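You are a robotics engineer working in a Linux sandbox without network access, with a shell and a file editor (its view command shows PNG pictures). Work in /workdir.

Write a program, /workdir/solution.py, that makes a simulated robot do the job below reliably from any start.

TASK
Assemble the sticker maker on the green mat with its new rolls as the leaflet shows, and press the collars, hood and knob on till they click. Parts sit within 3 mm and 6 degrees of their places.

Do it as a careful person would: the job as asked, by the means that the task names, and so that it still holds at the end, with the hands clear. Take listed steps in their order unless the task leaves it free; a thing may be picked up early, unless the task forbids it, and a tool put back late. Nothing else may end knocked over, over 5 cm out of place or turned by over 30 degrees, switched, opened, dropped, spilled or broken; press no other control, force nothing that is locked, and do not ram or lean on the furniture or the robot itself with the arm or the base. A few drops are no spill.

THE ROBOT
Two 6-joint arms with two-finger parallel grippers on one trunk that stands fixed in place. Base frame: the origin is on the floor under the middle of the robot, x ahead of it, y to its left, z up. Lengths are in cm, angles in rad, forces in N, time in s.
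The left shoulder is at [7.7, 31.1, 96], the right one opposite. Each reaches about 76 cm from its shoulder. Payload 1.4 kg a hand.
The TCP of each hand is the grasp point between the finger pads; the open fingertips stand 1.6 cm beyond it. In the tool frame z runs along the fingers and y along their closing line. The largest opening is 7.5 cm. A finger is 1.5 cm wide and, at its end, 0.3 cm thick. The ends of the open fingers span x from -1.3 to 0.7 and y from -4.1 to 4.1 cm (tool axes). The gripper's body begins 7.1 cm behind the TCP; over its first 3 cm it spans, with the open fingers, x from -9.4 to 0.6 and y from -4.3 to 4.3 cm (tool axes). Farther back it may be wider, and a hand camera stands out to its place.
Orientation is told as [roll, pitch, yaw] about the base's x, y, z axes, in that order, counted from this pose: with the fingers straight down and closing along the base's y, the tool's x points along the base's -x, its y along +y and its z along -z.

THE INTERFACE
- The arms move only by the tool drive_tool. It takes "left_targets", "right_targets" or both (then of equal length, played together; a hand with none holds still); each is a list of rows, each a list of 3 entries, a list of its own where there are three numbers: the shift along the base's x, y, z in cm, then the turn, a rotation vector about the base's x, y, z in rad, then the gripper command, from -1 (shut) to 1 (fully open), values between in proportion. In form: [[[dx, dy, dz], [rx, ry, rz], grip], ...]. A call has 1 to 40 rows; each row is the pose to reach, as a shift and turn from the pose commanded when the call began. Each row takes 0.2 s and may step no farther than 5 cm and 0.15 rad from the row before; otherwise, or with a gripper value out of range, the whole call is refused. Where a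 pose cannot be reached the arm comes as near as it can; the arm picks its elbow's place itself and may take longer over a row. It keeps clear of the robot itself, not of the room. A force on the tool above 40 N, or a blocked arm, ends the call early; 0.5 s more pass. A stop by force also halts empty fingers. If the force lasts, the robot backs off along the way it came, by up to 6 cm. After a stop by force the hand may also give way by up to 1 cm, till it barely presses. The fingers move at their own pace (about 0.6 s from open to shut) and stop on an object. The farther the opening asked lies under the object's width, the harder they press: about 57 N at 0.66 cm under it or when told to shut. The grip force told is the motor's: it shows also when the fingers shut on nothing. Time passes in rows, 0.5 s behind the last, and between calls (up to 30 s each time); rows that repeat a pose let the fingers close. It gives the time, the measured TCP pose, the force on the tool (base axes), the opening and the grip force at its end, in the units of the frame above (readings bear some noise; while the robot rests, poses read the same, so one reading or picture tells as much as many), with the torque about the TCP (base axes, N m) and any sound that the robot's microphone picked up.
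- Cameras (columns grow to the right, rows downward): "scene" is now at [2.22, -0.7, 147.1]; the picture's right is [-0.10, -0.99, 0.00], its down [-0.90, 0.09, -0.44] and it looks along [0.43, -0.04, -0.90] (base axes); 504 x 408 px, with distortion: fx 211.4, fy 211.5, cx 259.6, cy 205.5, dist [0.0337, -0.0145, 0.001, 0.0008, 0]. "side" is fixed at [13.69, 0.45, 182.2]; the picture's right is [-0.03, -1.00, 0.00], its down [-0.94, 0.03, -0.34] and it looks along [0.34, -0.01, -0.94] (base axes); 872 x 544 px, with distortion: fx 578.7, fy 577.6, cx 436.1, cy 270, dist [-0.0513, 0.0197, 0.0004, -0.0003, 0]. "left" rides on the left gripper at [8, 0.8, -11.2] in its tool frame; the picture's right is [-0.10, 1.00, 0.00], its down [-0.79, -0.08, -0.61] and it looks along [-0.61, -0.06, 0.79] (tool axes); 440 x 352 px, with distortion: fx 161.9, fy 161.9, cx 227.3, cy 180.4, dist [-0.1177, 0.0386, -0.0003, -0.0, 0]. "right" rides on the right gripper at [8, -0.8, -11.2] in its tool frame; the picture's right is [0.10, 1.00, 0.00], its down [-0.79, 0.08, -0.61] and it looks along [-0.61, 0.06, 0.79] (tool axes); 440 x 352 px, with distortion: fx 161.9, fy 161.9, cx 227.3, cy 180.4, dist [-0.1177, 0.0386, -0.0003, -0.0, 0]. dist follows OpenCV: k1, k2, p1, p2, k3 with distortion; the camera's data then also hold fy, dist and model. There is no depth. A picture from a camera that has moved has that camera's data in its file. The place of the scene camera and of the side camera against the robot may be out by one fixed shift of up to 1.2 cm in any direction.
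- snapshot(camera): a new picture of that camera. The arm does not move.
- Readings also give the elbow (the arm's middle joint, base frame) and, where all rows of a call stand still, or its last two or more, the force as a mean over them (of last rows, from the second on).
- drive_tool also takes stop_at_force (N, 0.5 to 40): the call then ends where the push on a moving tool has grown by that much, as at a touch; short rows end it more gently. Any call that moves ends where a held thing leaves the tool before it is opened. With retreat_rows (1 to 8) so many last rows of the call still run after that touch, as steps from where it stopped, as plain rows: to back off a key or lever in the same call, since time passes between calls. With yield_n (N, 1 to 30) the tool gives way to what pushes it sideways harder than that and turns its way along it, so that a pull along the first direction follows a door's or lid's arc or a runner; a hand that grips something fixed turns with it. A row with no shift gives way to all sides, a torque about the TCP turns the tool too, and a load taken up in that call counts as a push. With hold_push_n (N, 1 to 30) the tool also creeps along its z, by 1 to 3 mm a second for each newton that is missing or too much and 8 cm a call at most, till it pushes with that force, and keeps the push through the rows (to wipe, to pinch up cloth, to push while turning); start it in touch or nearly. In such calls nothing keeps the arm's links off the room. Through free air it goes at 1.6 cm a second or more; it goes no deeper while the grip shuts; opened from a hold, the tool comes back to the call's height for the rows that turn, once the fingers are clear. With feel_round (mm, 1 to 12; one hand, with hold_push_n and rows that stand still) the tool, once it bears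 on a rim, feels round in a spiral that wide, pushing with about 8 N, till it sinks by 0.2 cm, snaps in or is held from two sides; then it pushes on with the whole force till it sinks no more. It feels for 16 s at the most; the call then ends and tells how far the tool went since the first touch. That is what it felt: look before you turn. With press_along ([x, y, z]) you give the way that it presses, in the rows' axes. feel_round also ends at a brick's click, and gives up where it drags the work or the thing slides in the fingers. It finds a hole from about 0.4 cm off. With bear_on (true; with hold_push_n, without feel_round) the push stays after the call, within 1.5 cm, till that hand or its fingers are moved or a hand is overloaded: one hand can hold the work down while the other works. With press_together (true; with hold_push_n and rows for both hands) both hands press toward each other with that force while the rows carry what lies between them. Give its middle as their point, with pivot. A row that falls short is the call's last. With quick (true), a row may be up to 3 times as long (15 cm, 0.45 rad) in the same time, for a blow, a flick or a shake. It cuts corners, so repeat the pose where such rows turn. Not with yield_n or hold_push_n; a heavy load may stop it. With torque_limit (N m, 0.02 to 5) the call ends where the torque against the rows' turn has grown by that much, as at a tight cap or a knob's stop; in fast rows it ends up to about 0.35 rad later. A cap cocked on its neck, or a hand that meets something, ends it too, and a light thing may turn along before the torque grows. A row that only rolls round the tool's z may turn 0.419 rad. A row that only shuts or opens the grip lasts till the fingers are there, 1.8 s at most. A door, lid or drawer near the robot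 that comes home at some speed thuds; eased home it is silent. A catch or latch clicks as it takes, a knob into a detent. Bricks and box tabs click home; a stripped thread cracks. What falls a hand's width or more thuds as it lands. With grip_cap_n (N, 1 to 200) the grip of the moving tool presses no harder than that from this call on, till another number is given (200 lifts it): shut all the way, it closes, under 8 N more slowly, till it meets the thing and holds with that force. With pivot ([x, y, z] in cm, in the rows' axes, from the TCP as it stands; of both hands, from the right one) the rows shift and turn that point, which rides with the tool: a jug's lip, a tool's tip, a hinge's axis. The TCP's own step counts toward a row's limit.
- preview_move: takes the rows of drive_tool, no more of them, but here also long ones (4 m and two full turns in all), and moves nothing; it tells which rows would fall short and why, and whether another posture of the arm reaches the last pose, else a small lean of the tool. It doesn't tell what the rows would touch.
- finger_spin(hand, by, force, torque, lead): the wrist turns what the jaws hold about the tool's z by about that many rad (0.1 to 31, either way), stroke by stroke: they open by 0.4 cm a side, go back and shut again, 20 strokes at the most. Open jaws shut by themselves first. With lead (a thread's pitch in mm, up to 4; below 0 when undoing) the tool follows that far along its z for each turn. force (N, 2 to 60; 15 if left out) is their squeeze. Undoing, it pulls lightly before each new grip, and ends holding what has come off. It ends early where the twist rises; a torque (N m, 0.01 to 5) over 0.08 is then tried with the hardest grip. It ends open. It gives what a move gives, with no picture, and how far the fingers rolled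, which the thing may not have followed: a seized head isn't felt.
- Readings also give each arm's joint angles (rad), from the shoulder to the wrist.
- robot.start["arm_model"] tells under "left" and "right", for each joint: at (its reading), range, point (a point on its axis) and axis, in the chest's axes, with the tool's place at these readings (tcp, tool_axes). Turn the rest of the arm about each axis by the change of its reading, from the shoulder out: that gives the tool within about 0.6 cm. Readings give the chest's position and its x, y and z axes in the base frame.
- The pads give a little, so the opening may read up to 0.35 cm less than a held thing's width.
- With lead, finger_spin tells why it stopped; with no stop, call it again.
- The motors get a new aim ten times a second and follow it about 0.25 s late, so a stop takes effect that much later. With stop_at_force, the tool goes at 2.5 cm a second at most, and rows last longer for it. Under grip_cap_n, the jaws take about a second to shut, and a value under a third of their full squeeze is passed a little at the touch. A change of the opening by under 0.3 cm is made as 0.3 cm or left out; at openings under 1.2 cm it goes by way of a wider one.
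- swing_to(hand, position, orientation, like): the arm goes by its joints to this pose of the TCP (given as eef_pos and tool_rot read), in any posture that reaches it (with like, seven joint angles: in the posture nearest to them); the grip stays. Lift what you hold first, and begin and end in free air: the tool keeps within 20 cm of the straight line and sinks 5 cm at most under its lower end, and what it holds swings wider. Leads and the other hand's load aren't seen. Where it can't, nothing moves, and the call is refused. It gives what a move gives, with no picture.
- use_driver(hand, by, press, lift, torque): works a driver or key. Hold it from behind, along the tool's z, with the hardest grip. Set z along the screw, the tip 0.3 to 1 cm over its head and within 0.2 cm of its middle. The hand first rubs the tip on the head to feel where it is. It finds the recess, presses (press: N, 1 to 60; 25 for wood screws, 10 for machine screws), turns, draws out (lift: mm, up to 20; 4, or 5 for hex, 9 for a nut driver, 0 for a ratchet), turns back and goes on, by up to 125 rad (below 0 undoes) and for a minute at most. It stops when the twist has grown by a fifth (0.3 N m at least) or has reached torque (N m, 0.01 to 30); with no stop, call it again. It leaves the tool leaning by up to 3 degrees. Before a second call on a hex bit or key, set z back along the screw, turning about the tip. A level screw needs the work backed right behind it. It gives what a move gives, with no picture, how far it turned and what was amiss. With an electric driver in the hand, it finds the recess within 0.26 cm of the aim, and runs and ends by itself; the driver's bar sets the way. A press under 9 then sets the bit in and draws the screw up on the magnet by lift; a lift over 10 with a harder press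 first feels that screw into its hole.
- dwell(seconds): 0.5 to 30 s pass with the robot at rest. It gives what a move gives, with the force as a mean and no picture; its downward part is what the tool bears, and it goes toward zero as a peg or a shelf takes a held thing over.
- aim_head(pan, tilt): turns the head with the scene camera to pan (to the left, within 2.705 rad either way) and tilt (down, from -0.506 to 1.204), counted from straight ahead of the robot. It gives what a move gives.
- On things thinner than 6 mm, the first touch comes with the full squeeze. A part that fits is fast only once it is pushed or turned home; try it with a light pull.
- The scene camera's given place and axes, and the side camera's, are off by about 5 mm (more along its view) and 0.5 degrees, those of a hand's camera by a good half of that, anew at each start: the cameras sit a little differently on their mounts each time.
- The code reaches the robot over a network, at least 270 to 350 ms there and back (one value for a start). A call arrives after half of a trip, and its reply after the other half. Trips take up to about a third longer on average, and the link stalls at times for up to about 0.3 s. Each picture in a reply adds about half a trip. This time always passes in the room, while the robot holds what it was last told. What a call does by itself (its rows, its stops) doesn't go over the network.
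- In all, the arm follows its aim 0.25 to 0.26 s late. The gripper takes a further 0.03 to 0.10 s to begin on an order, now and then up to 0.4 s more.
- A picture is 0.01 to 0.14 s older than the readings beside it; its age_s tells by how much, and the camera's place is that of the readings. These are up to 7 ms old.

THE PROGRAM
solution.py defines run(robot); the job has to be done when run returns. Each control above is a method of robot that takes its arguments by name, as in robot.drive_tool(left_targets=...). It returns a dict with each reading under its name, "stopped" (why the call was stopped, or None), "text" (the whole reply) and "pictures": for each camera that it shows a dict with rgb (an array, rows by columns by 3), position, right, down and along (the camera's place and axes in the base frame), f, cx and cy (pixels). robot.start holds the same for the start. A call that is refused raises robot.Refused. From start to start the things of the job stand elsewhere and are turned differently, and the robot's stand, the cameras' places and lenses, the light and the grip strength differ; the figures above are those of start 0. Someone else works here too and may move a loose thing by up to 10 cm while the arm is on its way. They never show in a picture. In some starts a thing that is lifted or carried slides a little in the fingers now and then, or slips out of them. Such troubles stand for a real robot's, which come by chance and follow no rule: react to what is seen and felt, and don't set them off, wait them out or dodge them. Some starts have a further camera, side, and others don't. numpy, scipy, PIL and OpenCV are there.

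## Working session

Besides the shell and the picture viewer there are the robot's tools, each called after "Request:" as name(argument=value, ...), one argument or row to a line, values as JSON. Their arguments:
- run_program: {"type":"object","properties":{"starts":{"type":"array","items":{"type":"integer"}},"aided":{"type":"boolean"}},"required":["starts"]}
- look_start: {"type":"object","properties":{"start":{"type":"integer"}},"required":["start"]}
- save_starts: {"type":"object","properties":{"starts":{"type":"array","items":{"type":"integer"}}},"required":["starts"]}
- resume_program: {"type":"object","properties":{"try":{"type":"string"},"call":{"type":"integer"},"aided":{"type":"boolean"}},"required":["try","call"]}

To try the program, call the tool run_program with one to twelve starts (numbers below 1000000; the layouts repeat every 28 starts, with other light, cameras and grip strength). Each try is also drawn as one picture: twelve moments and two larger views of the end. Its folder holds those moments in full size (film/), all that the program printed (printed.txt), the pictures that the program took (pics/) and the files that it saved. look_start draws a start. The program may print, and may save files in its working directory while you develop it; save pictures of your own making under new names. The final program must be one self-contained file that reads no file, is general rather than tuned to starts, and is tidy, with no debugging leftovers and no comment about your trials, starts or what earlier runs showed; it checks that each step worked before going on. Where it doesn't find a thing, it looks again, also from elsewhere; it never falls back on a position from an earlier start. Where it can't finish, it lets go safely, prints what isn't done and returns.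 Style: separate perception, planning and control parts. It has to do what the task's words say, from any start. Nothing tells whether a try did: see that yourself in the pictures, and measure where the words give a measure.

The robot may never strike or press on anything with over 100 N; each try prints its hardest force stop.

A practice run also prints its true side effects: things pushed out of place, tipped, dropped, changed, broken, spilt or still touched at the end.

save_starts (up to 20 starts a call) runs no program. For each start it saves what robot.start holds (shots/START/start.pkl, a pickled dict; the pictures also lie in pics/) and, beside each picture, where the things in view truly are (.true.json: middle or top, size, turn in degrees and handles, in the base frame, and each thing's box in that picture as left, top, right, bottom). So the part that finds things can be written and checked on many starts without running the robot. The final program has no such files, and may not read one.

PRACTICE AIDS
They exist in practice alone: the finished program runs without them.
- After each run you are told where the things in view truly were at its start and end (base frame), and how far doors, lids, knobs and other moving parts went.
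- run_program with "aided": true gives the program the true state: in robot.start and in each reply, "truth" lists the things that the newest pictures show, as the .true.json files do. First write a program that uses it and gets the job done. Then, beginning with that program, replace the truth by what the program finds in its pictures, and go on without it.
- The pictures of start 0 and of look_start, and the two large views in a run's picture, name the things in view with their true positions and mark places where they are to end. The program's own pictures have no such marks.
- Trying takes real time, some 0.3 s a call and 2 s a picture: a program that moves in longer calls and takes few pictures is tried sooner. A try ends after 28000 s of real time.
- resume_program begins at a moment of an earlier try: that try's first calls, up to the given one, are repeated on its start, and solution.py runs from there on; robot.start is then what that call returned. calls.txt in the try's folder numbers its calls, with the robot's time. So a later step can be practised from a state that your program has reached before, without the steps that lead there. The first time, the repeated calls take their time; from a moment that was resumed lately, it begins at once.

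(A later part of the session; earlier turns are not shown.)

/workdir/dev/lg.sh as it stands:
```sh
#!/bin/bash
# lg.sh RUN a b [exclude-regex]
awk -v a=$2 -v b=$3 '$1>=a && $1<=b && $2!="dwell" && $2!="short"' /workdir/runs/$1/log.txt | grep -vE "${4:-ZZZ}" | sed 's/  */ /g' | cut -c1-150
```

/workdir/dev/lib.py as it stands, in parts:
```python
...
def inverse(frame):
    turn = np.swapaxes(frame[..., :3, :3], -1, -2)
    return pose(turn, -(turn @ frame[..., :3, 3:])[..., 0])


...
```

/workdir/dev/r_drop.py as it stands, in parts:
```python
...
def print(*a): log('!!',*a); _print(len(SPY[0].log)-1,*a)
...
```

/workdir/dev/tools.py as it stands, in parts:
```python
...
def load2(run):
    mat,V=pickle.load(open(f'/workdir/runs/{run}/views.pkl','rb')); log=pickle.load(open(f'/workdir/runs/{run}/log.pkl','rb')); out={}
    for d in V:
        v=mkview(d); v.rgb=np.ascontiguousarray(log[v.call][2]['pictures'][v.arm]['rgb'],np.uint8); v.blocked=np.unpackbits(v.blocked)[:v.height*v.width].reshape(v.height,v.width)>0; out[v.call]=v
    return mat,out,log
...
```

Request:
run_program(
  starts=[48,49,50,51,52,53,54,55,56,57],
  aided=true,
)

```text
start 48: the program ran to its end; ended at 989 s after 490 calls; force stops 0; side effects: none; picture: runs/046_start48/film.png
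truly, at the start (base frame, cm): sticker maker base middle [46.1, -1.3, 77.8], turned 60.0 degrees; adhesive roll middle [47.0, 26.9, 76.8], turned 6.0 degrees; pinch roller middle [36.5, -19.5, 76.8], turned -12.0 degrees; backing paper roll middle [55.3, 19.4, 76.8], turned -55.0 degrees; pinch roller middle [31.7, 11.4, 76.8], turned -43.0 degrees; take-up spool middle [38.7, 21.0, 78.2], turned 126.0 degrees; exit guide middle [29.5, -8.0, 76.9], turned -90.0 degrees; retaining collar middle [30.9, 25.9, 75.4], turned -162.0 degrees; retaining collar middle [23.6, 8.0, 75.2], turned -95.0 degrees; clear hood middle [46.0, -24.2, 78.5], turned -90.0 degrees; winding knob middle [29.9, -16.1, 75.8], turned 37.0 degrees; green project board middle [40.0, -2.0, 74.9], turned -90.0 degrees; sticker maker leaflet middle [71.4, 9.1, 87.3], turned -88.0 degrees
truly, at the end (base frame, cm): sticker maker base middle [46.0, -1.3, 77.8], turned 60.0 degrees; adhesive roll middle [40.6, -3.9, 77.8], turned -40.0 degrees; pinch roller middle [47.5, -0.8, 77.8], turned -40.0 degrees; backing paper roll middle [46.3, -7.3, 77.8], turned -82.0 degrees; pinch roller middle [45.6, 0.2, 77.8], turned -44.0 degrees; take-up spool middle [45.8, 5.2, 79.2], turned 91.0 degrees; exit guide middle [50.2, 2.8, 77.9], turned -120.0 degrees; retaining collar middle [46.3, -7.3, 80.3], turned -145.0 degrees; retaining collar middle [40.6, -3.9, 80.3], turned -174.0 degrees; clear hood middle [45.9, -1.3, 79.6], turned 60.0 degrees; winding knob middle [45.8, 5.2, 82.3], turned 89.0 degrees
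362 The collar has slid in the fingers.
413 TEST DROP knob [-5. -8. 13.]
414 Note: test.
414 Note: the knob slipped out of the fingers.
438 TEST DROP knob [-5. -8. 13.]
439 Note: test.
439 Note: the knob slipped out of the fingers.
451 The knob is no longer where it was.
451 Note: the knob has been moved.
490 LEFT []

start 49: the program ran to its end; ended at 982 s after 540 calls; force stops 0; side effects: none; picture: runs/046_start49/film.png
truly, at the start (base frame, cm): sticker maker base middle [55.3, 4.6, 77.8], turned -40.0 degrees; adhesive roll middle [64.4, 33.1, 76.8], turned -55.0 degrees; pinch roller middle [38.8, 33.8, 76.8], turned 79.0 degrees; backing paper roll middle [58.0, 19.5, 76.8], turned -90.0 degrees; pinch roller middle [36.3, 24.3, 76.8], turned -168.0 degrees; take-up spool middle [46.2, 32.0, 78.2], turned -7.0 degrees; exit guide middle [39.5, -3.0, 76.9], turned -90.0 degrees; retaining collar middle [53.2, 27.9, 75.4], turned 96.0 degrees; retaining collar middle [39.5, 28.8, 75.4], turned -117.0 degrees; clear hood middle [56.0, -19.2, 78.5], turned -90.0 degrees; winding knob middle [39.7, 15.8, 75.8], turned -159.0 degrees; green project board middle [50.0, 3.0, 74.9], turned -90.0 degrees
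truly, at the end (base frame, cm): sticker maker base middle [49.6, 4.5, 77.8], turned -40.0 degrees; adhesive roll middle [47.9, 10.2, 77.8], turned -86.0 degrees; pinch roller middle [51.2, 4.6, 77.8], turned 113.0 degrees; backing paper roll middle [43.7, 5.3, 77.8], turned -59.0 degrees; pinch roller middle [49.9, 2.9, 77.8], turned 102.0 degrees; take-up spool middle [56.1, 3.5, 79.2], turned -42.0 degrees; exit guide middle [52.9, -0.2, 77.9], turned 140.0 degrees; retaining collar middle [47.9, 10.3, 80.3], turned 80.0 degrees; retaining collar middle [43.7, 5.3, 80.3], turned -143.0 degrees; clear hood middle [49.6, 4.5, 79.6], turned -41.0 degrees; winding knob middle [56.1, 3.5, 82.3], turned -156.0 degrees
68 TEST DROP roller [-12.  20.  12.]
69 Note: test.
69 Note: the roller slipped out of the fingers.
161 TEST DROP guide [-4. -4. 11.]
162 Note: test.
162 Note: the guide slipped out of the fingers.
451 Note: the hood is not where it was.
540 LEFT []

start 50: the program ran to its end; ended at 690 s after 380 calls; force stops 0; side effects: none; picture: runs/046_start50/film.png
truly, at the start (base frame, cm): sticker maker base middle [53.7, -12.7, 77.8], turned -91.0 degrees; adhesive roll middle [66.2, 11.5, 76.8], turned -21.0 degrees; pinch roller middle [40.0, -13.2, 76.8], turned 157.0 degrees; backing paper roll middle [62.0, 1.7, 76.8], turned 12.0 degrees; pinch roller middle [38.7, -1.5, 76.8], turned 1.0 degrees; take-up spool middle [46.6, 17.9, 78.2], turned -16.0 degrees; exit guide middle [39.6, -18.3, 76.9], turned -91.0 degrees; retaining collar middle [61.5, 18.4, 75.4], turned -28.0 degrees; retaining collar middle [35.1, 3.7, 75.4], turned -151.0 degrees; clear hood middle [55.7, -34.9, 78.5], turned -91.0 degrees; winding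 knob middle [40.8, -40.4, 75.8], turned 19.0 degrees; green project board middle [50.2, -12.6, 74.9], turned -91.0 degrees
truly, at the end (base frame, cm): sticker maker base middle [53.6, -12.7, 77.8], turned -91.0 degrees; adhesive roll middle [57.1, -7.7, 77.8], turned -44.0 degrees; pinch roller middle [54.7, -13.9, 77.8], turned 131.0 degrees; backing paper roll middle [50.4, -7.6, 77.8], turned -4.0 degrees; pinch roller middle [52.6, -13.9, 77.8], turned -96.0 degrees; take-up spool middle [56.9, -18.2, 79.2], turned -64.0 degrees; exit guide middle [51.8, -18.2, 77.9], turned -91.0 degrees; retaining collar middle [50.5, -7.6, 80.3], turned -76.0 degrees; retaining collar middle [57.1, -7.7, 80.3], turned -148.0 degrees; clear hood middle [53.7, -12.7, 79.6], turned -91.0 degrees; winding knob middle [56.9, -18.2, 82.3], turned 40.0 degrees
44 TEST DROP roller [-10.  10.  12.]
45 Note: test.
45 Note: the roller slipped out of the fingers.
307 TEST DROP hood [  5. -17.  19.]
308 Note: test.
308 Note: the hood slipped out of the fingers.
380 LEFT []

start 51: the program ran to its end; ended at 806 s after 434 calls; force stops 0; side effects: none; picture: runs/046_start51/film.png
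truly, at the start (base frame, cm): sticker maker base middle [53.2, -1.9, 77.8], turned -92.0 degrees; adhesive roll middle [44.2, 21.3, 76.8], turned -9.0 degrees; pinch roller middle [52.6, 12.3, 76.8], turned -127.0 degrees; backing paper roll middle [58.6, 20.4, 76.8], turned 118.0 degrees; pinch roller middle [63.5, 5.7, 76.8], turned 116.0 degrees; take-up spool middle [45.6, 31.1, 78.2], turned 90.0 degrees; exit guide middle [39.0, -7.3, 76.9], turned -92.0 degrees; retaining collar middle [42.1, 9.2, 75.4], turned 138.0 degrees; retaining collar middle [34.0, 23.0, 75.0], turned -86.0 degrees; clear hood middle [51.8, -28.1, 78.5], turned -107.0 degrees; winding knob middle [41.8, -13.5, 75.8], turned 50.0 degrees; green project board middle [49.7, -1.7, 74.9], turned -92.0 degrees
truly, at the end (base frame, cm): sticker maker base middle [53.1, -1.9, 77.8], turned -93.0 degrees; adhesive roll middle [56.6, 2.9, 77.8], turned -26.0 degrees; pinch roller middle [54.1, -3.1, 77.8], turned -136.0 degrees; backing paper roll middle [50.0, 3.3, 77.8], turned 101.0 degrees; pinch roller middle [52.0, -3.1, 77.8], turned 132.0 degrees; take-up spool middle [56.3, -7.5, 79.2], turned 16.0 degrees; exit guide middle [51.3, -7.4, 77.9], turned 87.0 degrees; retaining collar middle [56.6, 3.0, 80.3], turned 143.0 degrees; retaining collar middle [50.0, 3.3, 80.3], turned -107.0 degrees; clear hood middle [53.1, -1.8, 79.6], turned -93.0 degrees; winding knob middle [56.3, -7.5, 82.3], turned 85.0 degrees
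136 TEST DROP guide [-1. -5. 11.]
137 Note: test.
137 Note: the guide slipped out of the fingers.
221 TEST DROP spool [-2. 28. 14.]
222 Note: test.
222 Note: the spool slipped out of the fingers.
434 LEFT []

start 52: the program ran to its end; ended at 792 s after 436 calls; force stops 0; side effects: none; picture: runs/046_start52/film.png
truly, at the start (base frame, cm): sticker maker base middle [48.5, 7.0, 77.8], turned -88.0 degrees; adhesive roll middle [55.7, 26.4, 76.8], turned 20.0 degrees; pinch roller middle [39.5, 18.3, 76.8], turned -160.0 degrees; backing paper roll middle [46.2, 41.4, 76.5], turned 94.0 degrees; pinch roller middle [37.7, 36.1, 76.8], turned -111.0 degrees; take-up spool middle [30.6, 34.7, 78.2], turned -138.0 degrees; exit guide middle [34.7, 0.6, 76.9], turned -88.0 degrees; retaining collar middle [39.7, -10.0, 75.4], turned -131.0 degrees; retaining collar middle [55.4, 33.2, 75.4], turned -43.0 degrees; clear hood middle [51.8, -15.0, 78.5], turned -88.0 degrees; winding knob middle [33.5, -6.9, 75.8], turned 53.0 degrees; green project board middle [45.0, 7.0, 74.9], turned -88.0 degrees
truly, at the end (base frame, cm): sticker maker base middle [48.3, 6.9, 77.8], turned -88.0 degrees; adhesive roll middle [51.5, 12.0, 77.8], turned 1.0 degrees; pinch roller middle [49.4, 5.8, 77.8], turned -160.0 degrees; backing paper roll middle [44.9, 11.8, 77.8], turned 61.0 degrees; pinch roller middle [47.4, 5.7, 77.8], turned -125.0 degrees; take-up spool middle [51.9, 1.5, 79.2], turned -71.0 degrees; exit guide middle [46.9, 1.3, 77.9], turned -89.0 degrees; retaining collar middle [44.9, 11.9, 80.3], turned -90.0 degrees; retaining collar middle [51.5, 12.1, 80.3], turned -70.0 degrees; clear hood middle [48.4, 7.0, 79.6], turned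 -88.0 degrees; winding knob middle [51.9, 1.5, 82.3], turned 77.0 degrees
51 TEST DROP backing roll [ 2. 30.  6.]
52 Note: test.
52 Note: the backing roll slipped out of the fingers.
397 TEST DROP knob [ -8. -13.  12.]
398 Note: test.
398 Note: the knob slipped out of the fingers.
436 LEFT []

start 53: the program ran to its end; ended at 1631 s after 1003 calls; force stops 0; side effects: sm nip1 is still touched; picture: runs/046_start53/film.png
truly, at the start (base frame, cm): sticker maker base middle [65.8, -3.4, 77.8], turned 83.0 degrees; adhesive roll middle [62.8, 27.6, 76.8], turned -5.0 degrees; pinch roller middle [36.4, 21.2, 75.0], turned 94.0 degrees; backing paper roll middle [59.8, 11.7, 76.8], turned -26.0 degrees; pinch roller middle [53.9, 26.3, 76.8], turned -25.0 degrees; take-up spool middle [44.9, 25.3, 78.2], turned -84.0 degrees; exit guide middle [44.5, -8.7, 76.9], turned -91.0 degrees; retaining collar middle [42.1, 14.3, 75.4], turned -140.0 degrees; retaining collar middle [46.2, -12.8, 75.4], turned -179.0 degrees; clear hood middle [51.3, -26.6, 78.5], turned -99.0 degrees; winding knob middle [39.4, -4.1, 75.8], turned 90.0 degrees
truly, at the end (base frame, cm): sticker maker base middle [55.2, -0.6, 77.8], turned 84.0 degrees; adhesive roll middle [62.9, 27.5, 76.8], turned -5.0 degrees; pinch roller middle [54.3, 0.7, 77.8], turned 87.0 degrees; backing paper roll middle [59.9, 11.7, 76.8], turned -26.0 degrees; pinch roller middle [56.0, 0.7, 81.6], turned -129.0 degrees; take-up spool middle [44.9, 25.3, 78.2], turned -84.0 degrees; exit guide middle [44.6, -8.7, 76.9], turned -91.0 degrees; retaining collar middle [42.2, 14.3, 75.4], turned -140.0 degrees; retaining collar middle [46.3, -12.8, 75.4], turned -179.0 degrees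; clear hood middle [51.4, -26.6, 78.5], turned -99.0 degrees; winding knob middle [39.5, -4.1, 75.8], turned 90.0 degrees; green project board middle [55.2, -2.9, 74.9], turned -91.0 degrees; sticker maker leaflet middle [91.4, 1.9, 87.3], turned -83.0 degrees
144 Note: the base is not where it was.
317 Note: the roller does not go onto its place.
620 Note: the roller does not go onto its place.
795 Note: the roller does not go home.
800 The roller has slid in the fingers.
813 The roller is no longer where it was.
813 Note: the roller has been moved.
842 Note: the base is not where it was.
951 Note: the roller does not go onto its place.
1003 ast):
  File "solution.py", line 2383, in run
    try: stage()
         ~~~~~^^
  File "solution.py", line 2313, in assemble
    self.persist(self.advance, step)
    ~~~~~~~~~~~~^^^^^^^^^^^^^^^^^^^^
  File "solution.py", line 2299, in persist
    if action(*arguments):
       ~~~~~~^^^^^^^^^^^^
  File "solution.py", line 2292, in advance
    self.fit(step, inverse(scene.base.frame) @ put)
    ~~~~~~~~^^^^^^^^^^^^^^^^^^^^^^^^^^^^^^^^^^^^^^^
  File "solution.py", line 2128, in fit
    self.thread(step, seat)
    ~~~~~~~~~~~^^^^^^^^^^^^
  File "solution.py", line 2072, in thread
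    if self.feel_on(step, seat):
       ~~~~~~~~~~~~^^^^^^^^^^^^
  File "solution.py", line 2047, in feel_on
    self.refit(base, self.look())
                     ~~~~~~~~~^^
  File "solution.py", line 2372, in look
    if len(SPY[0].log)>1000: raise Stop()
                             ^^^^^^^^^^^^
<run_path>.Stop

start 54: the program ran to its end; ended at 334 s after 137 calls; force stops 0; side effects: none; picture: runs/046_start54/film.png
truly, at the start (base frame, cm): sticker maker base middle [48.4, -3.5, 77.8], turned -88.0 degrees; adhesive roll middle [46.3, 26.6, 76.8], turned -137.0 degrees; pinch roller middle [32.9, 1.2, 76.8], turned 94.0 degrees; backing paper roll middle [61.0, 15.5, 76.6], turned -174.0 degrees; pinch roller middle [62.2, 21.1, 75.0], turned 87.0 degrees; take-up spool middle [29.4, -5.4, 78.2], turned 17.0 degrees; exit guide middle [34.6, -10.0, 76.9], turned -88.0 degrees; retaining collar middle [54.5, 12.2, 75.4], turned 164.0 degrees; retaining collar middle [46.7, 19.1, 75.4], turned -107.0 degrees; clear hood middle [53.4, -26.7, 78.5], turned -7.0 degrees; winding knob middle [60.7, -11.7, 75.8], turned -131.0 degrees; green project board middle [44.9, -3.6, 74.9], turned -88.0 degrees
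truly, at the end (base frame, cm): sticker maker base middle [48.3, -3.6, 77.8], turned -88.0 degrees; adhesive roll middle [46.3, 26.6, 76.8], turned -137.0 degrees; pinch roller middle [49.4, -4.7, 77.8], turned 73.0 degrees; backing paper roll middle [44.6, 12.0, 76.8], turned 128.0 degrees; pinch roller middle [63.3, 21.4, 75.0], turned -6.0 degrees; take-up spool middle [29.4, -5.4, 78.2], turned 17.0 degrees; exit guide middle [34.6, -10.0, 76.9], turned -88.0 degrees; retaining collar middle [54.5, 12.2, 75.4], turned 164.0 degrees; retaining collar middle [46.7, 19.1, 75.4], turned -107.0 degrees; clear hood middle [53.4, -26.7, 78.5], turned -7.0 degrees; winding knob middle [60.7, -11.7, 75.8], turned -131.0 degrees
51 TEST DROP roller [16. 24.  9.]
52 Note: test.
52 Note: the roller slipped out of the fingers.
136 Cannot go on: there is no way to take the roller to its place
137 LEFT ['roller', 'guide', 'spool', 'adhesive roll', 'backing roll', 'collar', 'collar', 'hood', 'knob']

start 55: the program ran to its end; ended at 916 s after 510 calls; force stops 0; side effects: none; picture: runs/046_start55/film.png
truly, at the start (base frame, cm): sticker maker base middle [52.1, 3.8, 77.6], turned -1.0 degrees; adhesive roll middle [57.0, 20.7, 76.6], turned -25.0 degrees; pinch roller middle [30.1, 30.5, 76.8], turned -76.0 degrees; backing paper roll middle [38.2, 25.5, 76.8], turned -6.0 degrees; pinch roller middle [43.9, 21.3, 76.8], turned -15.0 degrees; take-up spool middle [47.5, 14.6, 78.2], turned 166.0 degrees; exit guide middle [29.5, -3.0, 76.9], turned -90.0 degrees; retaining collar middle [55.5, 33.3, 75.4], turned 78.0 degrees; retaining collar middle [25.6, 25.4, 75.4], turned 44.0 degrees; clear hood middle [45.8, -23.1, 78.5], turned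 94.0 degrees; winding knob middle [23.1, -14.0, 75.5], turned -65.0 degrees; green project board middle [40.0, 3.0, 74.9], turned -90.0 degrees
truly, at the end (base frame, cm): sticker maker base middle [46.2, 0.9, 77.8], turned 0.0 degrees; adhesive roll middle [41.2, 4.3, 77.8], turned -65.0 degrees; pinch roller middle [47.4, -0.1, 77.8], turned -170.0 degrees; backing paper roll middle [41.1, -2.3, 77.8], turned -48.0 degrees; pinch roller middle [47.4, 1.9, 77.8], turned -71.0 degrees; take-up spool middle [51.7, 4.2, 79.2], turned 158.0 degrees; exit guide middle [51.8, -0.7, 77.9], turned 0.0 degrees; retaining collar middle [41.2, 4.2, 80.3], turned 36.0 degrees; retaining collar middle [41.1, -2.4, 80.3], turned -88.0 degrees; clear hood middle [46.1, 0.9, 79.6], turned -1.0 degrees; winding knob middle [51.7, 4.2, 82.3], turned 4.0 degrees
215 TEST DROP guide [-6. -5. 13.]
216 Note: test.
216 Note: the guide slipped out of the fingers.
328 TEST DROP backing roll [ 2. 16. 13.]
329 Note: test.
329 Note: the backing roll slipped out of the fingers.
510 LEFT []

start 56: the program ran to its end; ended at 949 s after 515 calls; force stops 0; side effects: none; picture: runs/046_start56/film.png
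truly, at the start (base frame, cm): sticker maker base middle [62.2, -4.1, 77.8], turned -16.0 degrees; adhesive roll middle [55.5, 19.4, 76.8], turned -180.0 degrees; pinch roller middle [39.9, -4.6, 76.8], turned -124.0 degrees; backing paper roll middle [47.7, 11.1, 76.8], turned -178.0 degrees; pinch roller middle [68.1, 18.9, 76.8], turned 40.0 degrees; take-up spool middle [47.0, 27.4, 78.2], turned -85.0 degrees; exit guide middle [44.5, -8.0, 76.9], turned -90.0 degrees; retaining collar middle [38.3, 25.3, 75.0], turned -49.0 degrees; retaining collar middle [39.5, 14.7, 75.4], turned 162.0 degrees; clear hood middle [61.0, -24.2, 78.5], turned -90.0 degrees; winding knob middle [41.4, -18.8, 75.8], turned -122.0 degrees; green project board middle [55.0, -2.0, 74.9], turned -90.0 degrees
truly, at the end (base frame, cm): sticker maker base middle [57.0, -6.1, 77.8], turned -1.0 degrees; adhesive roll middle [52.0, -2.7, 77.8], turned 162.0 degrees; pinch roller middle [58.2, -5.0, 77.8], turned -109.0 degrees; backing paper roll middle [51.9, -9.2, 77.8], turned -173.0 degrees; pinch roller middle [58.1, -7.1, 77.8], turned 63.0 degrees; take-up spool middle [62.5, -2.7, 79.2], turned -149.0 degrees; exit guide middle [62.5, -7.7, 77.9], turned 178.0 degrees; retaining collar middle [52.0, -2.7, 80.3], turned -161.0 degrees; retaining collar middle [51.9, -9.3, 80.3], turned 107.0 degrees; clear hood middle [56.9, -6.0, 79.6], turned -2.0 degrees; winding knob middle [62.5, -2.7, 82.3], turned -97.0 degrees
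183 TEST DROP guide [-8. -7. 13.]
184 Note: test.
184 Note: the guide slipped out of the fingers.
219 TEST DROP guide [-10. -19.   7.]
220 Note: test.
220 Note: the guide slipped out of the fingers.
515 LEFT []

start 57: the program ran to its end; ended at 932 s after 499 calls; force stops 0; side effects: none; picture: runs/046_start57/film.png
truly, at the start (base frame, cm): sticker maker base middle [43.5, 3.0, 77.8], turned -90.0 degrees; adhesive roll middle [54.7, 25.2, 76.8], turned -142.0 degrees; pinch roller middle [34.5, 28.0, 76.8], turned 17.0 degrees; backing paper roll middle [56.9, 12.6, 76.6], turned -159.0 degrees; pinch roller middle [41.9, 16.0, 76.8], turned 73.0 degrees; take-up spool middle [47.9, 16.8, 78.2], turned -71.0 degrees; exit guide middle [29.5, -3.0, 76.9], turned -90.0 degrees; retaining collar middle [32.5, -7.3, 75.4], turned -96.0 degrees; retaining collar middle [50.1, 35.7, 75.4], turned 45.0 degrees; clear hood middle [47.1, -16.9, 78.5], turned 17.0 degrees; winding knob middle [23.4, 8.9, 75.6], turned 70.0 degrees; green project board middle [40.0, 3.0, 74.9], turned -90.0 degrees
truly, at the end (base frame, cm): sticker maker base middle [43.4, 3.0, 77.8], turned -90.0 degrees; adhesive roll middle [46.8, 8.0, 77.8], turned -118.0 degrees; pinch roller middle [42.4, 1.8, 77.8], turned 17.0 degrees; backing paper roll middle [40.2, 8.0, 77.8], turned -153.0 degrees; pinch roller middle [44.5, 1.8, 77.8], turned 41.0 degrees; take-up spool middle [46.9, -2.5, 79.2], turned 100.0 degrees; exit guide middle [41.9, -2.6, 77.9], turned -91.0 degrees; retaining collar middle [40.2, 8.0, 80.3], turned -32.0 degrees; retaining collar middle [46.8, 8.0, 80.3], turned 51.0 degrees; clear hood middle [43.5, 3.0, 79.6], turned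 -90.0 degrees; winding knob middle [46.9, -2.5, 82.3], turned -49.0 degrees
186 TEST DROP spool [ 9.  2. 14.]
187 Note: test.
187 Note: the spool slipped out of the fingers.
226 The spool is no longer where it was.
226 Note: the spool has been moved.
242 Note: the spool is not where it was.
285 TEST DROP adhesive roll [13. 18. 12.]
286 Note: test.
286 Note: the adhesive roll slipped out of the fingers.
397 Note: the left hand was stopped (stopped in row 3 (left hand): the held thing left the tool; the commanded pose is now the measured one).
397 Note: the collar slipped out of the fingers.
463 The hood has slid in the fingers.
499 LEFT []
```

```bash
cd /workdir/dev; ./lg.sh 046_start53 95 235 "peck|press |OFFGRIDx" | cut -c1-120 | head -110
```

```text
 96 inhand w1.89 T(1.8 0.6 -0.6 t1/1) 
 100 inhand w1.89 T(1.4 0.3 -0.4 t0/0) 
 105 refit roller [-0.1 0.9 -0.0 | 0.0 -0.0 -0.0] 0.73 n69 T(0.6 -0.1 0.0 t0/0) 
 105 LEG roller left c5.2 w2.0 take y-20 p25 [-5.91 20.11] t0 put y-26 p25 [-0.86 3.3 ] t0 
 110 refit roller [5.7 -3.3 0.0 | 0.0 -0.0 0.0] 0.29 n70 T(-5.2 3.2 0.0 t0/0) OFFGRID
 114 refit roller [1.5 6.2 -0.0 | -0.0 -0.0 -0.0] 0.38 n67 T(-6.7 -3.1 0.0 t0/0) OFFGRID
 122 refit roller [2.2 -0.9 -0.0 | -0.0 0.0 -0.0] 0.38 n72 T(-8.8 -2.1 0.0 t0/0) OFFGRID
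 127 refit roller [4.9 -2.4 -0.0 | -0.0 0.0 -0.0] 0.48 n72 T(-13.7 0.3 0.0 t0/0) OFFGRID
 131 refit roller [3.8 -1.3 0.0 | -0.0 0.0 -0.0] 0.54 n72 T(-17.5 1.5 -0.0 t0/0) OFFGRID
 132 grasp [-0.0 -0.3 1.0 | 0.1 0.3 -0.1]
 136 held [-0.9 0.0 0.3 | 0.1 0.3 0.1] [0.0 0.7 0.0 | 0.0 0.0 -0.0] 1.89
 140 inhand w1.89 T(-18.2 1.8 0.4 t1/1) OFFGRID
 144 inhand w1.89 T(-17.7 4.0 -0.6 t1/1) OFFGRID
 144 refit base [-0.0 -1.2 -0.0 | -0.0 -0.0 -0.9] 0.23 n692 OFFGRID
 144 !! Note: the base is not where it was.
 149 inhand w1.89 T(-15.4 4.7 -0.9 t2/1) OFFGRID
 153 inhand w1.89 T(-17.3 4.9 -0.4 t5/5) OFFGRID
 157 inhand w1.89 T(-17.9 1.8 -0.0 t2/1) OFFGRID
 169 inhand w1.89 T(-18.6 1.1 0.2 t2/0) OFFGRID
 169 refit base [6.2 -2.0 0.0 | -0.0 -0.0 0.5] 0.35 n686 OFFGRID
 173 inhand w1.89 T(-19.9 0.7 -0.3 t2/0) OFFGRID
 173 refit base [0.6 0.6 0.0 | -0.0 -0.0 -0.0] 0.36 n685 OFFGRID
 179 inhand w1.89 T(-19.3 -0.5 -0.5 t2/0) OFFGRID
 179 refit base [6.9 0.4 0.0 | 0.0 0.0 0.2] 0.45 n631 OFFGRID
 179 touch [-7.4 -0.7 33.5 | 0.0 -0.1 -0.0]
 183 inhand w1.89 T(-20.8 -0.6 -0.3 t2/1) OFFGRID
 183 refit base [0.7 0.5 0.0 | 0.0 0.0 -0.1] 0.41 n648 OFFGRID
 183 touch [-1.5 -1.1 34.3 | -0.1 -0.4 -0.2]
 190 inhand w1.89 T(-19.9 0.7 -0.7 t2/1) OFFGRID
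 190 refit base [-0.6 -1.2 0.0 | 0.0 0.0 -0.1] 0.44 n658 OFFGRID
 190 touch [-0.7 -2.2 36.7 | -0.3 -0.6 -0.2]
 194 inhand w1.89 T(-20.8 -1.1 -0.5 t3/1) OFFGRID
 194 refit base [0.9 1.2 0.0 | 0.0 0.0 0.1] 0.44 n641 OFFGRID
 194 touch [-3.0 1.6 34.5 | 0.4 0.3 0.0]
 198 inhand w1.89 T(-21.7 -0.2 -0.6 t2/0) OFFGRID
 198 refit base [1.3 -0.1 0.0 | 0.0 0.0 0.0] 0.41 n652 OFFGRID
 198 touch [-0.2 -1.2 34.5 | -0.0 -0.2 0.1]
 205 inhand w1.89 T(-20.8 -0.4 -0.5 t2/1) OFFGRID
 205 refit base [-1.3 0.0 0.0 | 0.0 -0.0 -0.1] 0.42 n652 OFFGRID
 205 touch [0.2 -1.2 34.4 | -0.4 -0.3 -0.1]
 209 inhand w1.89 T(-22.4 0.8 -0.7 t2/1) OFFGRID
 209 refit base [-1.0 -0.9 0.0 | -0.0 -0.0 -0.0] 0.39 n691 OFFGRID
 209 touch [1.8 -0.6 52.5 | -0.5 -0.5 -0.1]
 213 inhand w1.89 T(-22.4 0.4 -1.9 t2/0) OFFGRID
 213 refit base [0.3 -0.1 0.0 | 0.0 -0.0 0.0] 0.37 n693 OFFGRID
 213 touch [-0.6 0.9 53.8 | -0.3 -0.1 -0.1]
 217 inhand w1.89 T(-21.9 0.9 -1.5 t2/0) OFFGRID
 217 refit base [0.2 -0.5 0.0 | 0.0 -0.0 -0.1] 0.37 n695 OFFGRID
 217 touch [-3.5 2.9 60.4 | -0.1 0.2 -0.0]
 224 inhand w1.89 T(-22.2 1.2 -1.7 t2/0) OFFGRID
 224 refit base [-0.2 0.0 0.0 | 0.0 -0.0 0.0] 0.35 n682 OFFGRID
 230 inhand w1.89 T(-19.8 0.8 -0.4 t3/0) OFFGRID
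 230 refit base [0.4 -0.1 0.0 | 0.0 0.0 -0.0] 0.42 n652 OFFGRID
 230 touch [-0.5 0.2 34.2 | 0.1 -0.0 0.1]
```

```bash
cd /workdir/dev; ./lg.sh 046_start53 1 112 | cut -c1-120 | head -40; cat > ta.py <<'EOF'
from tools import *
mat,V,log=load2('046_start53')
last=None
for c,(n,k,r) in enumerate(log):
    for t in r.get('truth') or []:
        if 'board' in t['name']:
            x=(tuple(np.round(t['centre'],1)),round(t['yaw'],1))
            if x!=last: print(c,x)
            last=x
print(''.join('+' if V[c].on_grid else '.' for c in V))
for c in V:
    if 60<c<135:
        v=V[c]; told=inverse(mat)@v.told; print(c,v.arm,v.on_grid,v.eye,(v.eye-told[:3,3]))
ims=[V[c].rgb[...,::-1] for c in (96,100,105,110,114,122)]
cv2.imwrite('/workdir/tmp/a.png',np.vstack([np.hstack(ims[i:i+3]) for i in (0,3)]))
EOF
python ta.py; grep -n "^def grid_lines\|^def register_on_grid\|^def fit_grid\|^def cell_costs" ../src/20_camera.py
```

```text
 46 LEG base right c9.2 w1.2 take y24 p30 [10.62 -0.3 ] t0 put y24 p30 [0. 2.] t0 
 48 refit base [-0.1 -0.3 0.0 | -0.0 -0.0 -0.1] 0.51 n695 
 50 refit base [0.0 0.0 0.0 | -0.0 -0.0 -0.0] 0.49 n618 
 53 refit base [0.0 0.1 -0.0 | 0.0 -0.0 -0.0] 0.49 n544 
 53 grasp [-0.2 1.0 -2.8 | 0.1 0.0 -0.0]
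 55 held [1.1 0.7 1.6 | -0.4 -0.1 -0.5] [0.0 0.0 0.0 | 0.0 0.0 0.0] 1.12
 57 inhand w1.12 T(1.3 0.7 0.3 t3/2) 
 59 inhand w1.12 T(0.6 0.9 0.6 t2/2) 
 62 inhand w1.12 T(0.8 0.1 0.1 t0/0) 
 66 refit base [-0.1 0.2 0.0 | 0.0 -0.0 -0.3] 0.56 n754 
 79 LEG roller right c12.6 w2.0 take y-177 p-35 [-17.29 23.72] t90 put y50 p55 [-6. 20.] t0 relay
 83 refit roller [-0.5 1.4 -0.0 | -0.0 0.0 3.1] 0.64 n96 T(1.1 1.0 0.0 t90/90) 
 85 refit roller [-0.0 0.0 -0.0 | -0.0 0.0 -0.4] 0.59 n106 T(1.1 0.9 0.0 t90/90) 
 89 refit roller [0.1 -0.1 -0.0 | -0.0 0.0 0.0] 0.57 n104 T(1.0 0.9 0.0 t90/90) 
 89 grasp [1.0 -0.3 -1.2 | -0.4 0.1 0.1]
 91 held [0.3 0.0 1.4 | -0.3 -0.1 -0.2] [0.0 0.1 0.0 | -0.1 -0.0 0.1] 1.89
 93 inhand w1.89 T(1.0 0.6 0.0 t90/90) 
 96 inhand w1.89 T(1.8 0.6 -0.6 t1/1) 
 100 inhand w1.89 T(1.4 0.3 -0.4 t0/0) 
 105 refit roller [-0.1 0.9 -0.0 | 0.0 -0.0 -0.0] 0.73 n69 T(0.6 -0.1 0.0 t0/0) 
 105 LEG roller left c5.2 w2.0 take y-20 p25 [-5.91 20.11] t0 put y-26 p25 [-0.86 3.3 ] t0 
 110 refit roller [5.7 -3.3 0.0 | 0.0 -0.0 0.0] 0.29 n70 T(-5.2 3.2 0.0 t0/0) OFFGRID
4 ((np.float64(55.1), np.float64(-2.9), np.float64(74.9)), -91.0)
191 ((np.float64(55.2), np.float64(-2.9), np.float64(74.9)), -91.0)
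.......+++++++++++++++...++++++++...........+++....................................................................................................................+...+++++++++++++++++++++++++++++++++++++++++++++++++++++++
62 right True [-14.97  -8.47   9.93] [-0.48 -1.66 -0.29]
66 right True [-13.96  -7.77  14.24] [-0.49 -1.61 -0.37]
71 left False [-22.81  28.85  21.28] [-0.58 -0.09 -0.08]
75 left False [-24.86  25.21  21.06] [-0.39 -0.44 -0.08]
79 left False [-24.71  21.27  21.14] [-0.02 -0.59 -0.07]
83 right True [-20.76  24.75  18.16] [-0.51  0.67 -1.38]
85 right True [-21.16  24.49  15.64] [-0.67  0.7  -1.51]
89 right True [-20.93  24.34  14.66] [-0.38  0.56 -1.38]
91 right True [-20.93  24.35  14.61] [-0.36  0.55 -1.38]
93 right True [-20.96  24.27  15.8 ] [-0.48  0.62 -1.5 ]
96 right True [-14.46   8.91   6.58] [ 0.02 -1.56 -0.81]
100 right True [-14.71   8.44   4.31] [ 0.07 -1.6  -0.82]
105 right True [-14.74   8.26   7.64] [ 0.1  -1.61 -0.88]
110 left False [-17.56  24.57  13.82] [-0.36 -0.43 -0.18]
114 left False [-17.16  24.46  12.14] [-0.37 -0.43 -0.17]
122 left False [-16.85  25.04   9.66] [-0.37 -0.43 -0.17]
127 left False [-16.59  24.75   9.99] [-0.36 -0.44 -0.17]
131 left False [-16.12  24.63   9.96] [-0.36 -0.44 -0.18]
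255:def cell_costs(view, frame, shifts):
268:def register_on_grid(view, doubt):
```

View /workdir/tmp/a.png

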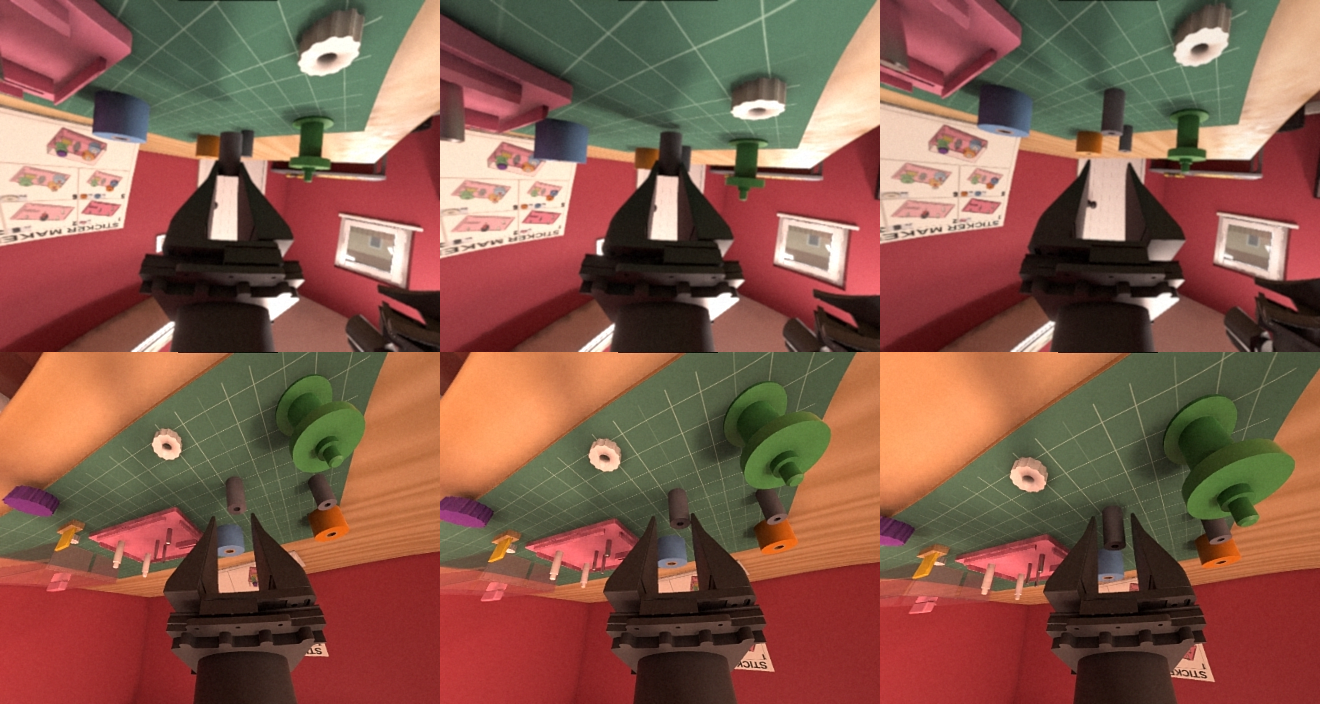

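```bash
cd /workdir/dev; sed -n 1,120p ../src/20_camera.py; sed -n 170,304p ../src/20_camera.py
```

```text
# =============================================================================================
# Perception: cameras
# =============================================================================================

MAT_HALF = np.array([16., 33.])
MAT_THICKNESS = 0.9
MAT_HEIGHT = 74.9
GRID_STEP = 2.
GRID_ORIGIN = np.array([0., 1.])
FULL_OPENING = 7.5

# A finger's outline as its own camera sees it (tool frame, y outward from the pad).
FINGER_BACK = np.array([[.72, .243, 1.22], [.69, .435, .32], [.66, .596, -.48],
                        [.66, .746, -1.28], [.66, 1.298, -2.58], [.64, 1.865, -3.88]])
FINGER_SLANT = np.array([[-.726, .012, 1.12], [-1.663, .016, .12], [-2.685, .079, -1.08],
                         [-3.642, .153, -2.08], [-4.575, .225, -3.08]])
FINGER_TIP = np.array([.564, .13, 1.6])
# Cross sections of a finger: z, least x, greatest x, thickness.
FINGER_SECTIONS = np.array([[1.6, -.45, .6, .2], [.3, -1.5, .7, .45], [-1.3, -2.9, .7, .78],
                            [-3.1, -4.7, .7, 1.6], [-4.3, -7., .7, 2.1], [-5., -9.5, .7, 2.4],
                            [-6.6, -9.7, .8, 2.6]])


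def sample(image, uv):
    """Bilinear samples of a float image."""
    x = np.clip(uv[..., 0], 0, image.shape[1] - 1.001)
    y = np.clip(uv[..., 1], 0, image.shape[0] - 1.001)
    i, j = y.astype(int), x.astype(int)
    a, b = y - i, x - j
    if image.ndim == 3:
        a, b = a[..., None], b[..., None]
    return ((image[i, j] * (1 - b) + image[i, j + 1] * b) * (1 - a)
            + (image[i + 1, j] * (1 - b) + image[i + 1, j + 1] * b) * a)


def profiles(image, uv, normals, reach):
    """The image's change along each normal, at half-pixel offsets up to the reach."""
    offsets = np.arange(-reach - 1, reach + 1.01, .5)
    line = uv[:, None] + normals[:, None] * offsets[:, None]
    along = .6 * (normals[:, ::-1] * [1, -1])[:, None]
    values = (sample(image, line - along) + sample(image, line) + sample(image, line + along)) / 3
    return offsets[1:-1], values[:, 2:] - values[:, :-2]


def best_peaks(offsets, strength, preference=1.):
    """Sub-pixel place and height of the best local maximum in each row."""
    middle = strength[:, 1:-1]
    is_peak = (middle >= strength[:, :-2]) & (middle > strength[:, 2:]) & (middle > 0)
    k = np.argmax(middle * is_peak * preference, 1) + 1
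    rows = np.arange(len(k))
    a, b, c = strength[rows, k - 1], strength[rows, k], strength[rows, k + 1]
    fine = np.clip(.25 * (a - c) / np.minimum(a - 2 * b + c, -1e-6), -.5, .5)
    return offsets[k] + fine, b * is_peak.any(1)


class View:
    """A picture, its lens and the pose of its camera."""

    def __init__(self, picture):
        self.rgb = np.ascontiguousarray(picture['rgb'], np.uint8)
        self.height, self.width = self.rgb.shape[:2]
        self.focal = np.array([picture['f'], picture.get('fy', picture['f'])], float)
        self.centre = np.array([picture['cx'], picture['cy']], float)
        self.dist = np.array(picture.get('dist', np.zeros(5)), float)
        u, _, v = np.linalg.svd(np.array([picture[k] for k in ('right', 'down', 'along')]).T)
        self.told = pose(u @ v, picture['position'])
        self.frame = self.told
        self.blocked = np.zeros((self.height, self.width), bool)
        self.taken = self.tinted = self.blocked.copy()  # where parts are; where the clear hood alone is
        self.on_grid = False

    @property
    def eye(self):
        return self.frame[:3, 3]

    def project(self, points, frame=None):
        frame = self.frame if frame is None else frame
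        local = (points - frame[:3, 3]) @ frame[:3, :3]
        depth = np.maximum(local[..., 2], 1e-2)
        x, y = local[..., 0] / depth, local[..., 1] / depth
        r2 = np.minimum(x * x + y * y, 6.)
        k1, k2, p1, p2, k3 = self.dist
        gain = 1 + r2 * (k1 + r2 * (k2 + r2 * k3))
        bent = np.stack([x * gain + 2 * p1 * x * y + p2 * (r2 + 2 * x * x),
                         y * gain + p1 * (r2 + 2 * y * y) + 2 * p2 * x * y], -1)
        return bent * self.focal + self.centre

    def rays(self, uv):
        """Directions of pixels in the camera's own frame."""
        lens = np.array([[self.focal[0], 0, self.centre[0]], [0, self.focal[1], self.centre[1]],
                         [0, 0, 1]])
        flat = cv2.undistortPointsIter(np.asarray(uv, float).reshape(-1, 1, 2), lens, self.dist,
                                       None, None, (3, 30, 1e-7))[:, 0]
        return np.c_[flat, np.ones(len(flat))]

    def on_plane(self, uv, z):
        rays = self.rays(uv) @ self.frame[:3, :3].T
        return self.eye + rays * ((z - self.eye[2]) / np.minimum(rays[:, 2], -1e-3))[:, None]

    def shows(self, uv, border=4):
        """Which pixels lie in the picture and are not covered by the hand."""
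        inside = (uv >= border).all(-1) & (uv < [self.width - border, self.height - border]).all(-1)
        spots = np.where(inside[..., None], uv + .5, 0).astype(int)
        return inside & ~self.blocked[spots[..., 1], spots[..., 0]]

    def block_hand(self, mount, opening):
        """Marks the pixels that the camera's own gripper covers."""
        mask = np.zeros(self.blocked.shape, np.uint8)
        solids = [[(x, y, z) for x in (-9., .9) for y in (-4.3, 0, 4.3) for z in (-6.5, -8.5)]]
        for sign in (-1, 1):
            for pair in zip(FINGER_SECTIONS[:-1], FINGER_SECTIONS[1:]):
                solids.append([(x, sign * (opening / 2 + y), z) for z, low, high, thick in pair
                               for x in (low, high) for y in (0, thick)])
        for solid in solids:
            uv = np.clip(self.project(np.array(solid), mount), -2000, 2000)
            cv2.fillConvexPoly(mask, cv2.convexHull(np.round(uv).astype(np.int32)), 1)
        mask[int(self.project(np.array([1., 0, -7.5]), mount)[1]):, 80:-80] = 1
        self.blocked = cv2.dilate(mask, np.ones((3, 3), np.uint8)) > 0



def find_mat(view):
    """The mat's pose in the robot's base frame and how green it is, from an overview picture."""
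    cell = .25
    xs, ys = np.arange(0, 100, cell), np.arange(-80, 80, cell)
    cells = np.stack(np.meshgrid(xs, ys, [MAT_HEIGHT], indexing='ij'), -1)[:, :, 0]
    green, wood = mat_and_wood(cv2.medianBlur(view.rgb, 3))
    evidence = green.astype(np.float32) - wood
    inner, outer = (tuple(int(2 * (half + rim) / cell) + 1 for half in MAT_HALF[::-1]) for rim in (0, 2))
    best = None
    for yaw in np.radians(np.arange(-12, 12.1, .5)):
        uv = view.project(cells @ about(2, yaw).T, view.told).astype(np.float32)
        flat = cv2.remap(evidence, uv[..., 0], uv[..., 1], cv2.INTER_LINEAR)
        inside = cv2.boxFilter(flat, -1, inner, normalize=False, borderType=cv2.BORDER_CONSTANT)
        score = 2 * inside - cv2.boxFilter(flat, -1, outer, normalize=False, borderType=cv2.BORDER_CONSTANT)
        at = np.unravel_index(np.argmax(score), score.shape)
        if best is None or score[at] > best[0]:
            best = score[at], pose(about(2, yaw), about(2, yaw) @ cells[at]), inside[at] / np.prod(inner)
    return best[1:]


def grid_ridges(view):
    """Sub-pixel points on the mat's pale lines, with each line's normal and strength."""
    smooth = cv2.medianBlur(view.rgb, 7)
    green = (mat_and_wood(smooth)[0] | view.tinted & (smooth[..., 0] < 1.35 * smooth[..., 1]) & (smooth[..., 1] < 150)) & ~view.blocked
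    green = cv2.erode(green.astype(np.uint8), np.ones((5, 5), np.uint8), borderValue=0) > 0
    light = cv2.GaussianBlur(np.log(view.rgb.astype(np.float32).mean(2) + 10), (0, 0), .9)
    gx, gy = (cv2.Sobel(light, cv2.CV_32F, i, 1 - i, ksize=1) / 2 for i in (1, 0))
    xx, yy = (cv2.Sobel(light, cv2.CV_32F, i, 2 - i, ksize=1) for i in (2, 0))
    xy = cv2.Sobel(light, cv2.CV_32F, 1, 1, ksize=3) / 4
    angle = .5 * np.arctan2(cv2.GaussianBlur(-2 * xy, (0, 0), 1.5), cv2.GaussianBlur(yy - xx, (0, 0), 1.5))
    nx, ny = np.cos(angle), np.sin(angle)
    bend = xx * nx * nx + 2 * xy * nx * ny + yy * ny * ny
    offset = -(gx * nx + gy * ny) / np.minimum(bend, -1e-6)
    sharpest = (xx + yy) / 2 - np.hypot((xx - yy) / 2, xy)
    ridge = green & (bend < -.02) & (bend < .8 * sharpest) & (abs(offset) * np.maximum(abs(nx), abs(ny)) < .55)
    rows, columns = np.nonzero(ridge)
    normals = np.c_[nx[ridge], ny[ridge]]
    return np.c_[columns, rows] + normals * offset[ridge][:, None], normals, -bend[ridge]


GridFit = namedtuple('GridFit', 'frame share count spread')


def lock_on_grid(frame, focal, rays, planes, weight, height_doubt):
    """Fits a camera pose to the grid's lines, starting with those in the thick of the view."""
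    turn, eye, every = frame[:3, :3].copy(), frame[:3, 3].copy(), np.arange(len(rays))
    normal = planes @ turn.T
    along = (abs(normal[:, 1]) < abs(normal[:, 0])).astype(int)
    across = 1 - along
    out = rays @ turn.T
    usable = (out[:, 2] < -.25 * length(out)) & (abs(normal[every, along]) < .25)
    if usable.sum() < 40:
        return GridFit(frame, 0., 0, np.full(6, 9.))
    slope = out[:, :2] / np.maximum(-out[:, 2:], 1e-3)
    vote = weight * usable / (1 + (slope ** 2).sum(1))
    seed = slope[np.argmin(length(slope - np.average(slope, 0, vote)) + 1e3 * ~usable)]
    far = length(slope - seed) * eye[2]
    vote = vote * np.exp(-(far / 6) ** 2)
    heights = eye[2] + np.arange(-height_doubt, height_doubt, .1)
    waves = np.stack([np.exp(2j * np.pi / GRID_STEP * np.outer(heights, slope[across == k, k]))
                      @ vote[across == k] for k in (0, 1)], 1)
    best = np.argmax(abs(waves).sum(1))
    eye[2] = heights[best]
    eye[:2] += wrapped(GRID_ORIGIN - np.angle(waves[best]) * GRID_STEP / (2 * np.pi) - eye[:2], GRID_STEP)
    direction, prior, total = np.eye(3)[along], np.diag([0, 0, 1., 300, 300, 300]), np.zeros(6)
    for scale, radius in ((3, 5), (2, 6), (1.5, 8), (1, 11), (1, 15), (1, 22), (.7, 40), (.5, 99), (.4, 99), (.4, 99)):
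        out = rays @ turn.T
        hit = (eye - out * (eye[2] / np.minimum(out[:, 2], -1e-3))[:, None])[every, across]
        line = np.zeros(rays.shape)
        line[every, across] = hit - wrapped(hit - GRID_ORIGIN[across], GRID_STEP)
        plane = np.cross(line - eye, direction)
        size = length(plane)[:, None] + 1e-9
        miss = (plane / size * out).sum(1) * focal
        jac = np.c_[np.cross(out, direction), np.cross(out, plane)] / size * focal
        trust = weight * usable * (far < radius) / (1 + (miss / scale) ** 2) ** 2
        information = jac.T @ (jac * trust[:, None]) + 1e-3 * np.eye(6)
        step = np.linalg.solve(information + prior, -jac.T @ (trust * miss) - prior @ total)
        total += step
        eye, turn = eye + step[:3], rotation(step[3:]) @ turn
    count = int(((abs(miss) < .7) & usable).sum())
    return GridFit(pose(turn, eye), count / usable.sum(), count, .3 * np.sqrt(np.diag(np.linalg.inv(information))))


def cell_costs(view, frame, shifts):
    """How badly the mat's edges in the picture go with each shift of the camera by whole cells."""
    rows, columns = (a.ravel() for a in np.mgrid[2:view.height:4, 2:view.width:4])
    green, wood = (mask[rows, columns] for mask in mat_and_wood(cv2.medianBlur(view.rgb, 3)))
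    out = view.rays(np.c_[columns, rows]) @ frame[:3, :3].T
    steep = (out[:, 2] < -.25 * length(out)) & ~view.blocked[rows, columns]
    hits = frame[:2, 3] - out[:, :2] * (frame[2, 3] / np.minimum(out[:, 2:], -1e-3))
    beyond = (abs(hits + shifts[:, None]) - MAT_HALF).max(-1)
    wood &= ~view.taken[rows, columns]
    wrong = ((green & (beyond > .5) & (beyond < 5) | wood & (beyond < -.5) & (beyond > -5)) & steep).sum(1)
    return .3 * wrong / (1 + wrong.min() / 15)


def register_on_grid(view, doubt):
    """The camera's pose from the grid, given a guess in view.frame that is off by about doubt.

    Returns the fit and by how much its grid cell beats the next best one, or None.
    """
    uv, normals, strength = grid_ridges(view)
    if len(uv) < 80:
        return None
    rays = view.rays(uv)
    planes = unit(np.cross(rays, view.rays(uv + normals[:, ::-1] * [1, -1])))
    weight = np.minimum(strength, .1) * 10
    guess = turn = view.frame[:3, :3]
    for scale in (.2, .12, .08, .06, .05, .05):
        normal = planes @ turn.T
        direction = np.eye(3)[(abs(normal[:, 1]) < abs(normal[:, 0])).astype(int)]
        miss, jac = (normal * direction).sum(1), np.cross(normal, direction)
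        trust = weight / (1 + (miss / scale) ** 2) ** 2
        turn = rotation(np.linalg.solve(jac.T @ (jac * trust[:, None]) + .01 * np.eye(3), -jac.T @ (trust * miss))) @ turn
    lever = np.array([0, 0, 12.])
    anchor = apply(view.frame, lever)
    starts = [turn, guess] + [about(axis, angle) @ turn for axis in (0, 1) for angle in (-.04, .04)]
    best, clutter = None, .2 * view.tinted[uv[:, 1].astype(int), uv[:, 0].astype(int)].mean()
    for start in starts:
        fit = lock_on_grid(pose(start, anchor - start @ lever), view.focal[0], rays, planes, weight,
                           min(.5 + 2 * doubt, 3.))
        if best is None or fit.share > best.share:
            best = fit
        if best.share > .88 - clutter:
            break
    if best.share < .7 - clutter or best.count < 70:
        return None
    off = apply(best.frame, lever)[:2] - anchor[:2]
    shifts = GRID_STEP * (np.mgrid[-2:3, -2:3].reshape(2, -1).T - np.round(off / GRID_STEP))
    costs = cell_costs(view, best.frame, shifts) + .5 * (length(off + shifts) / doubt) ** 2
    first, second = np.argsort(costs)[:2]
    return best._replace(frame=shifted(best.frame, np.r_[shifts[first], 0])), costs[second] - costs[first]
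```

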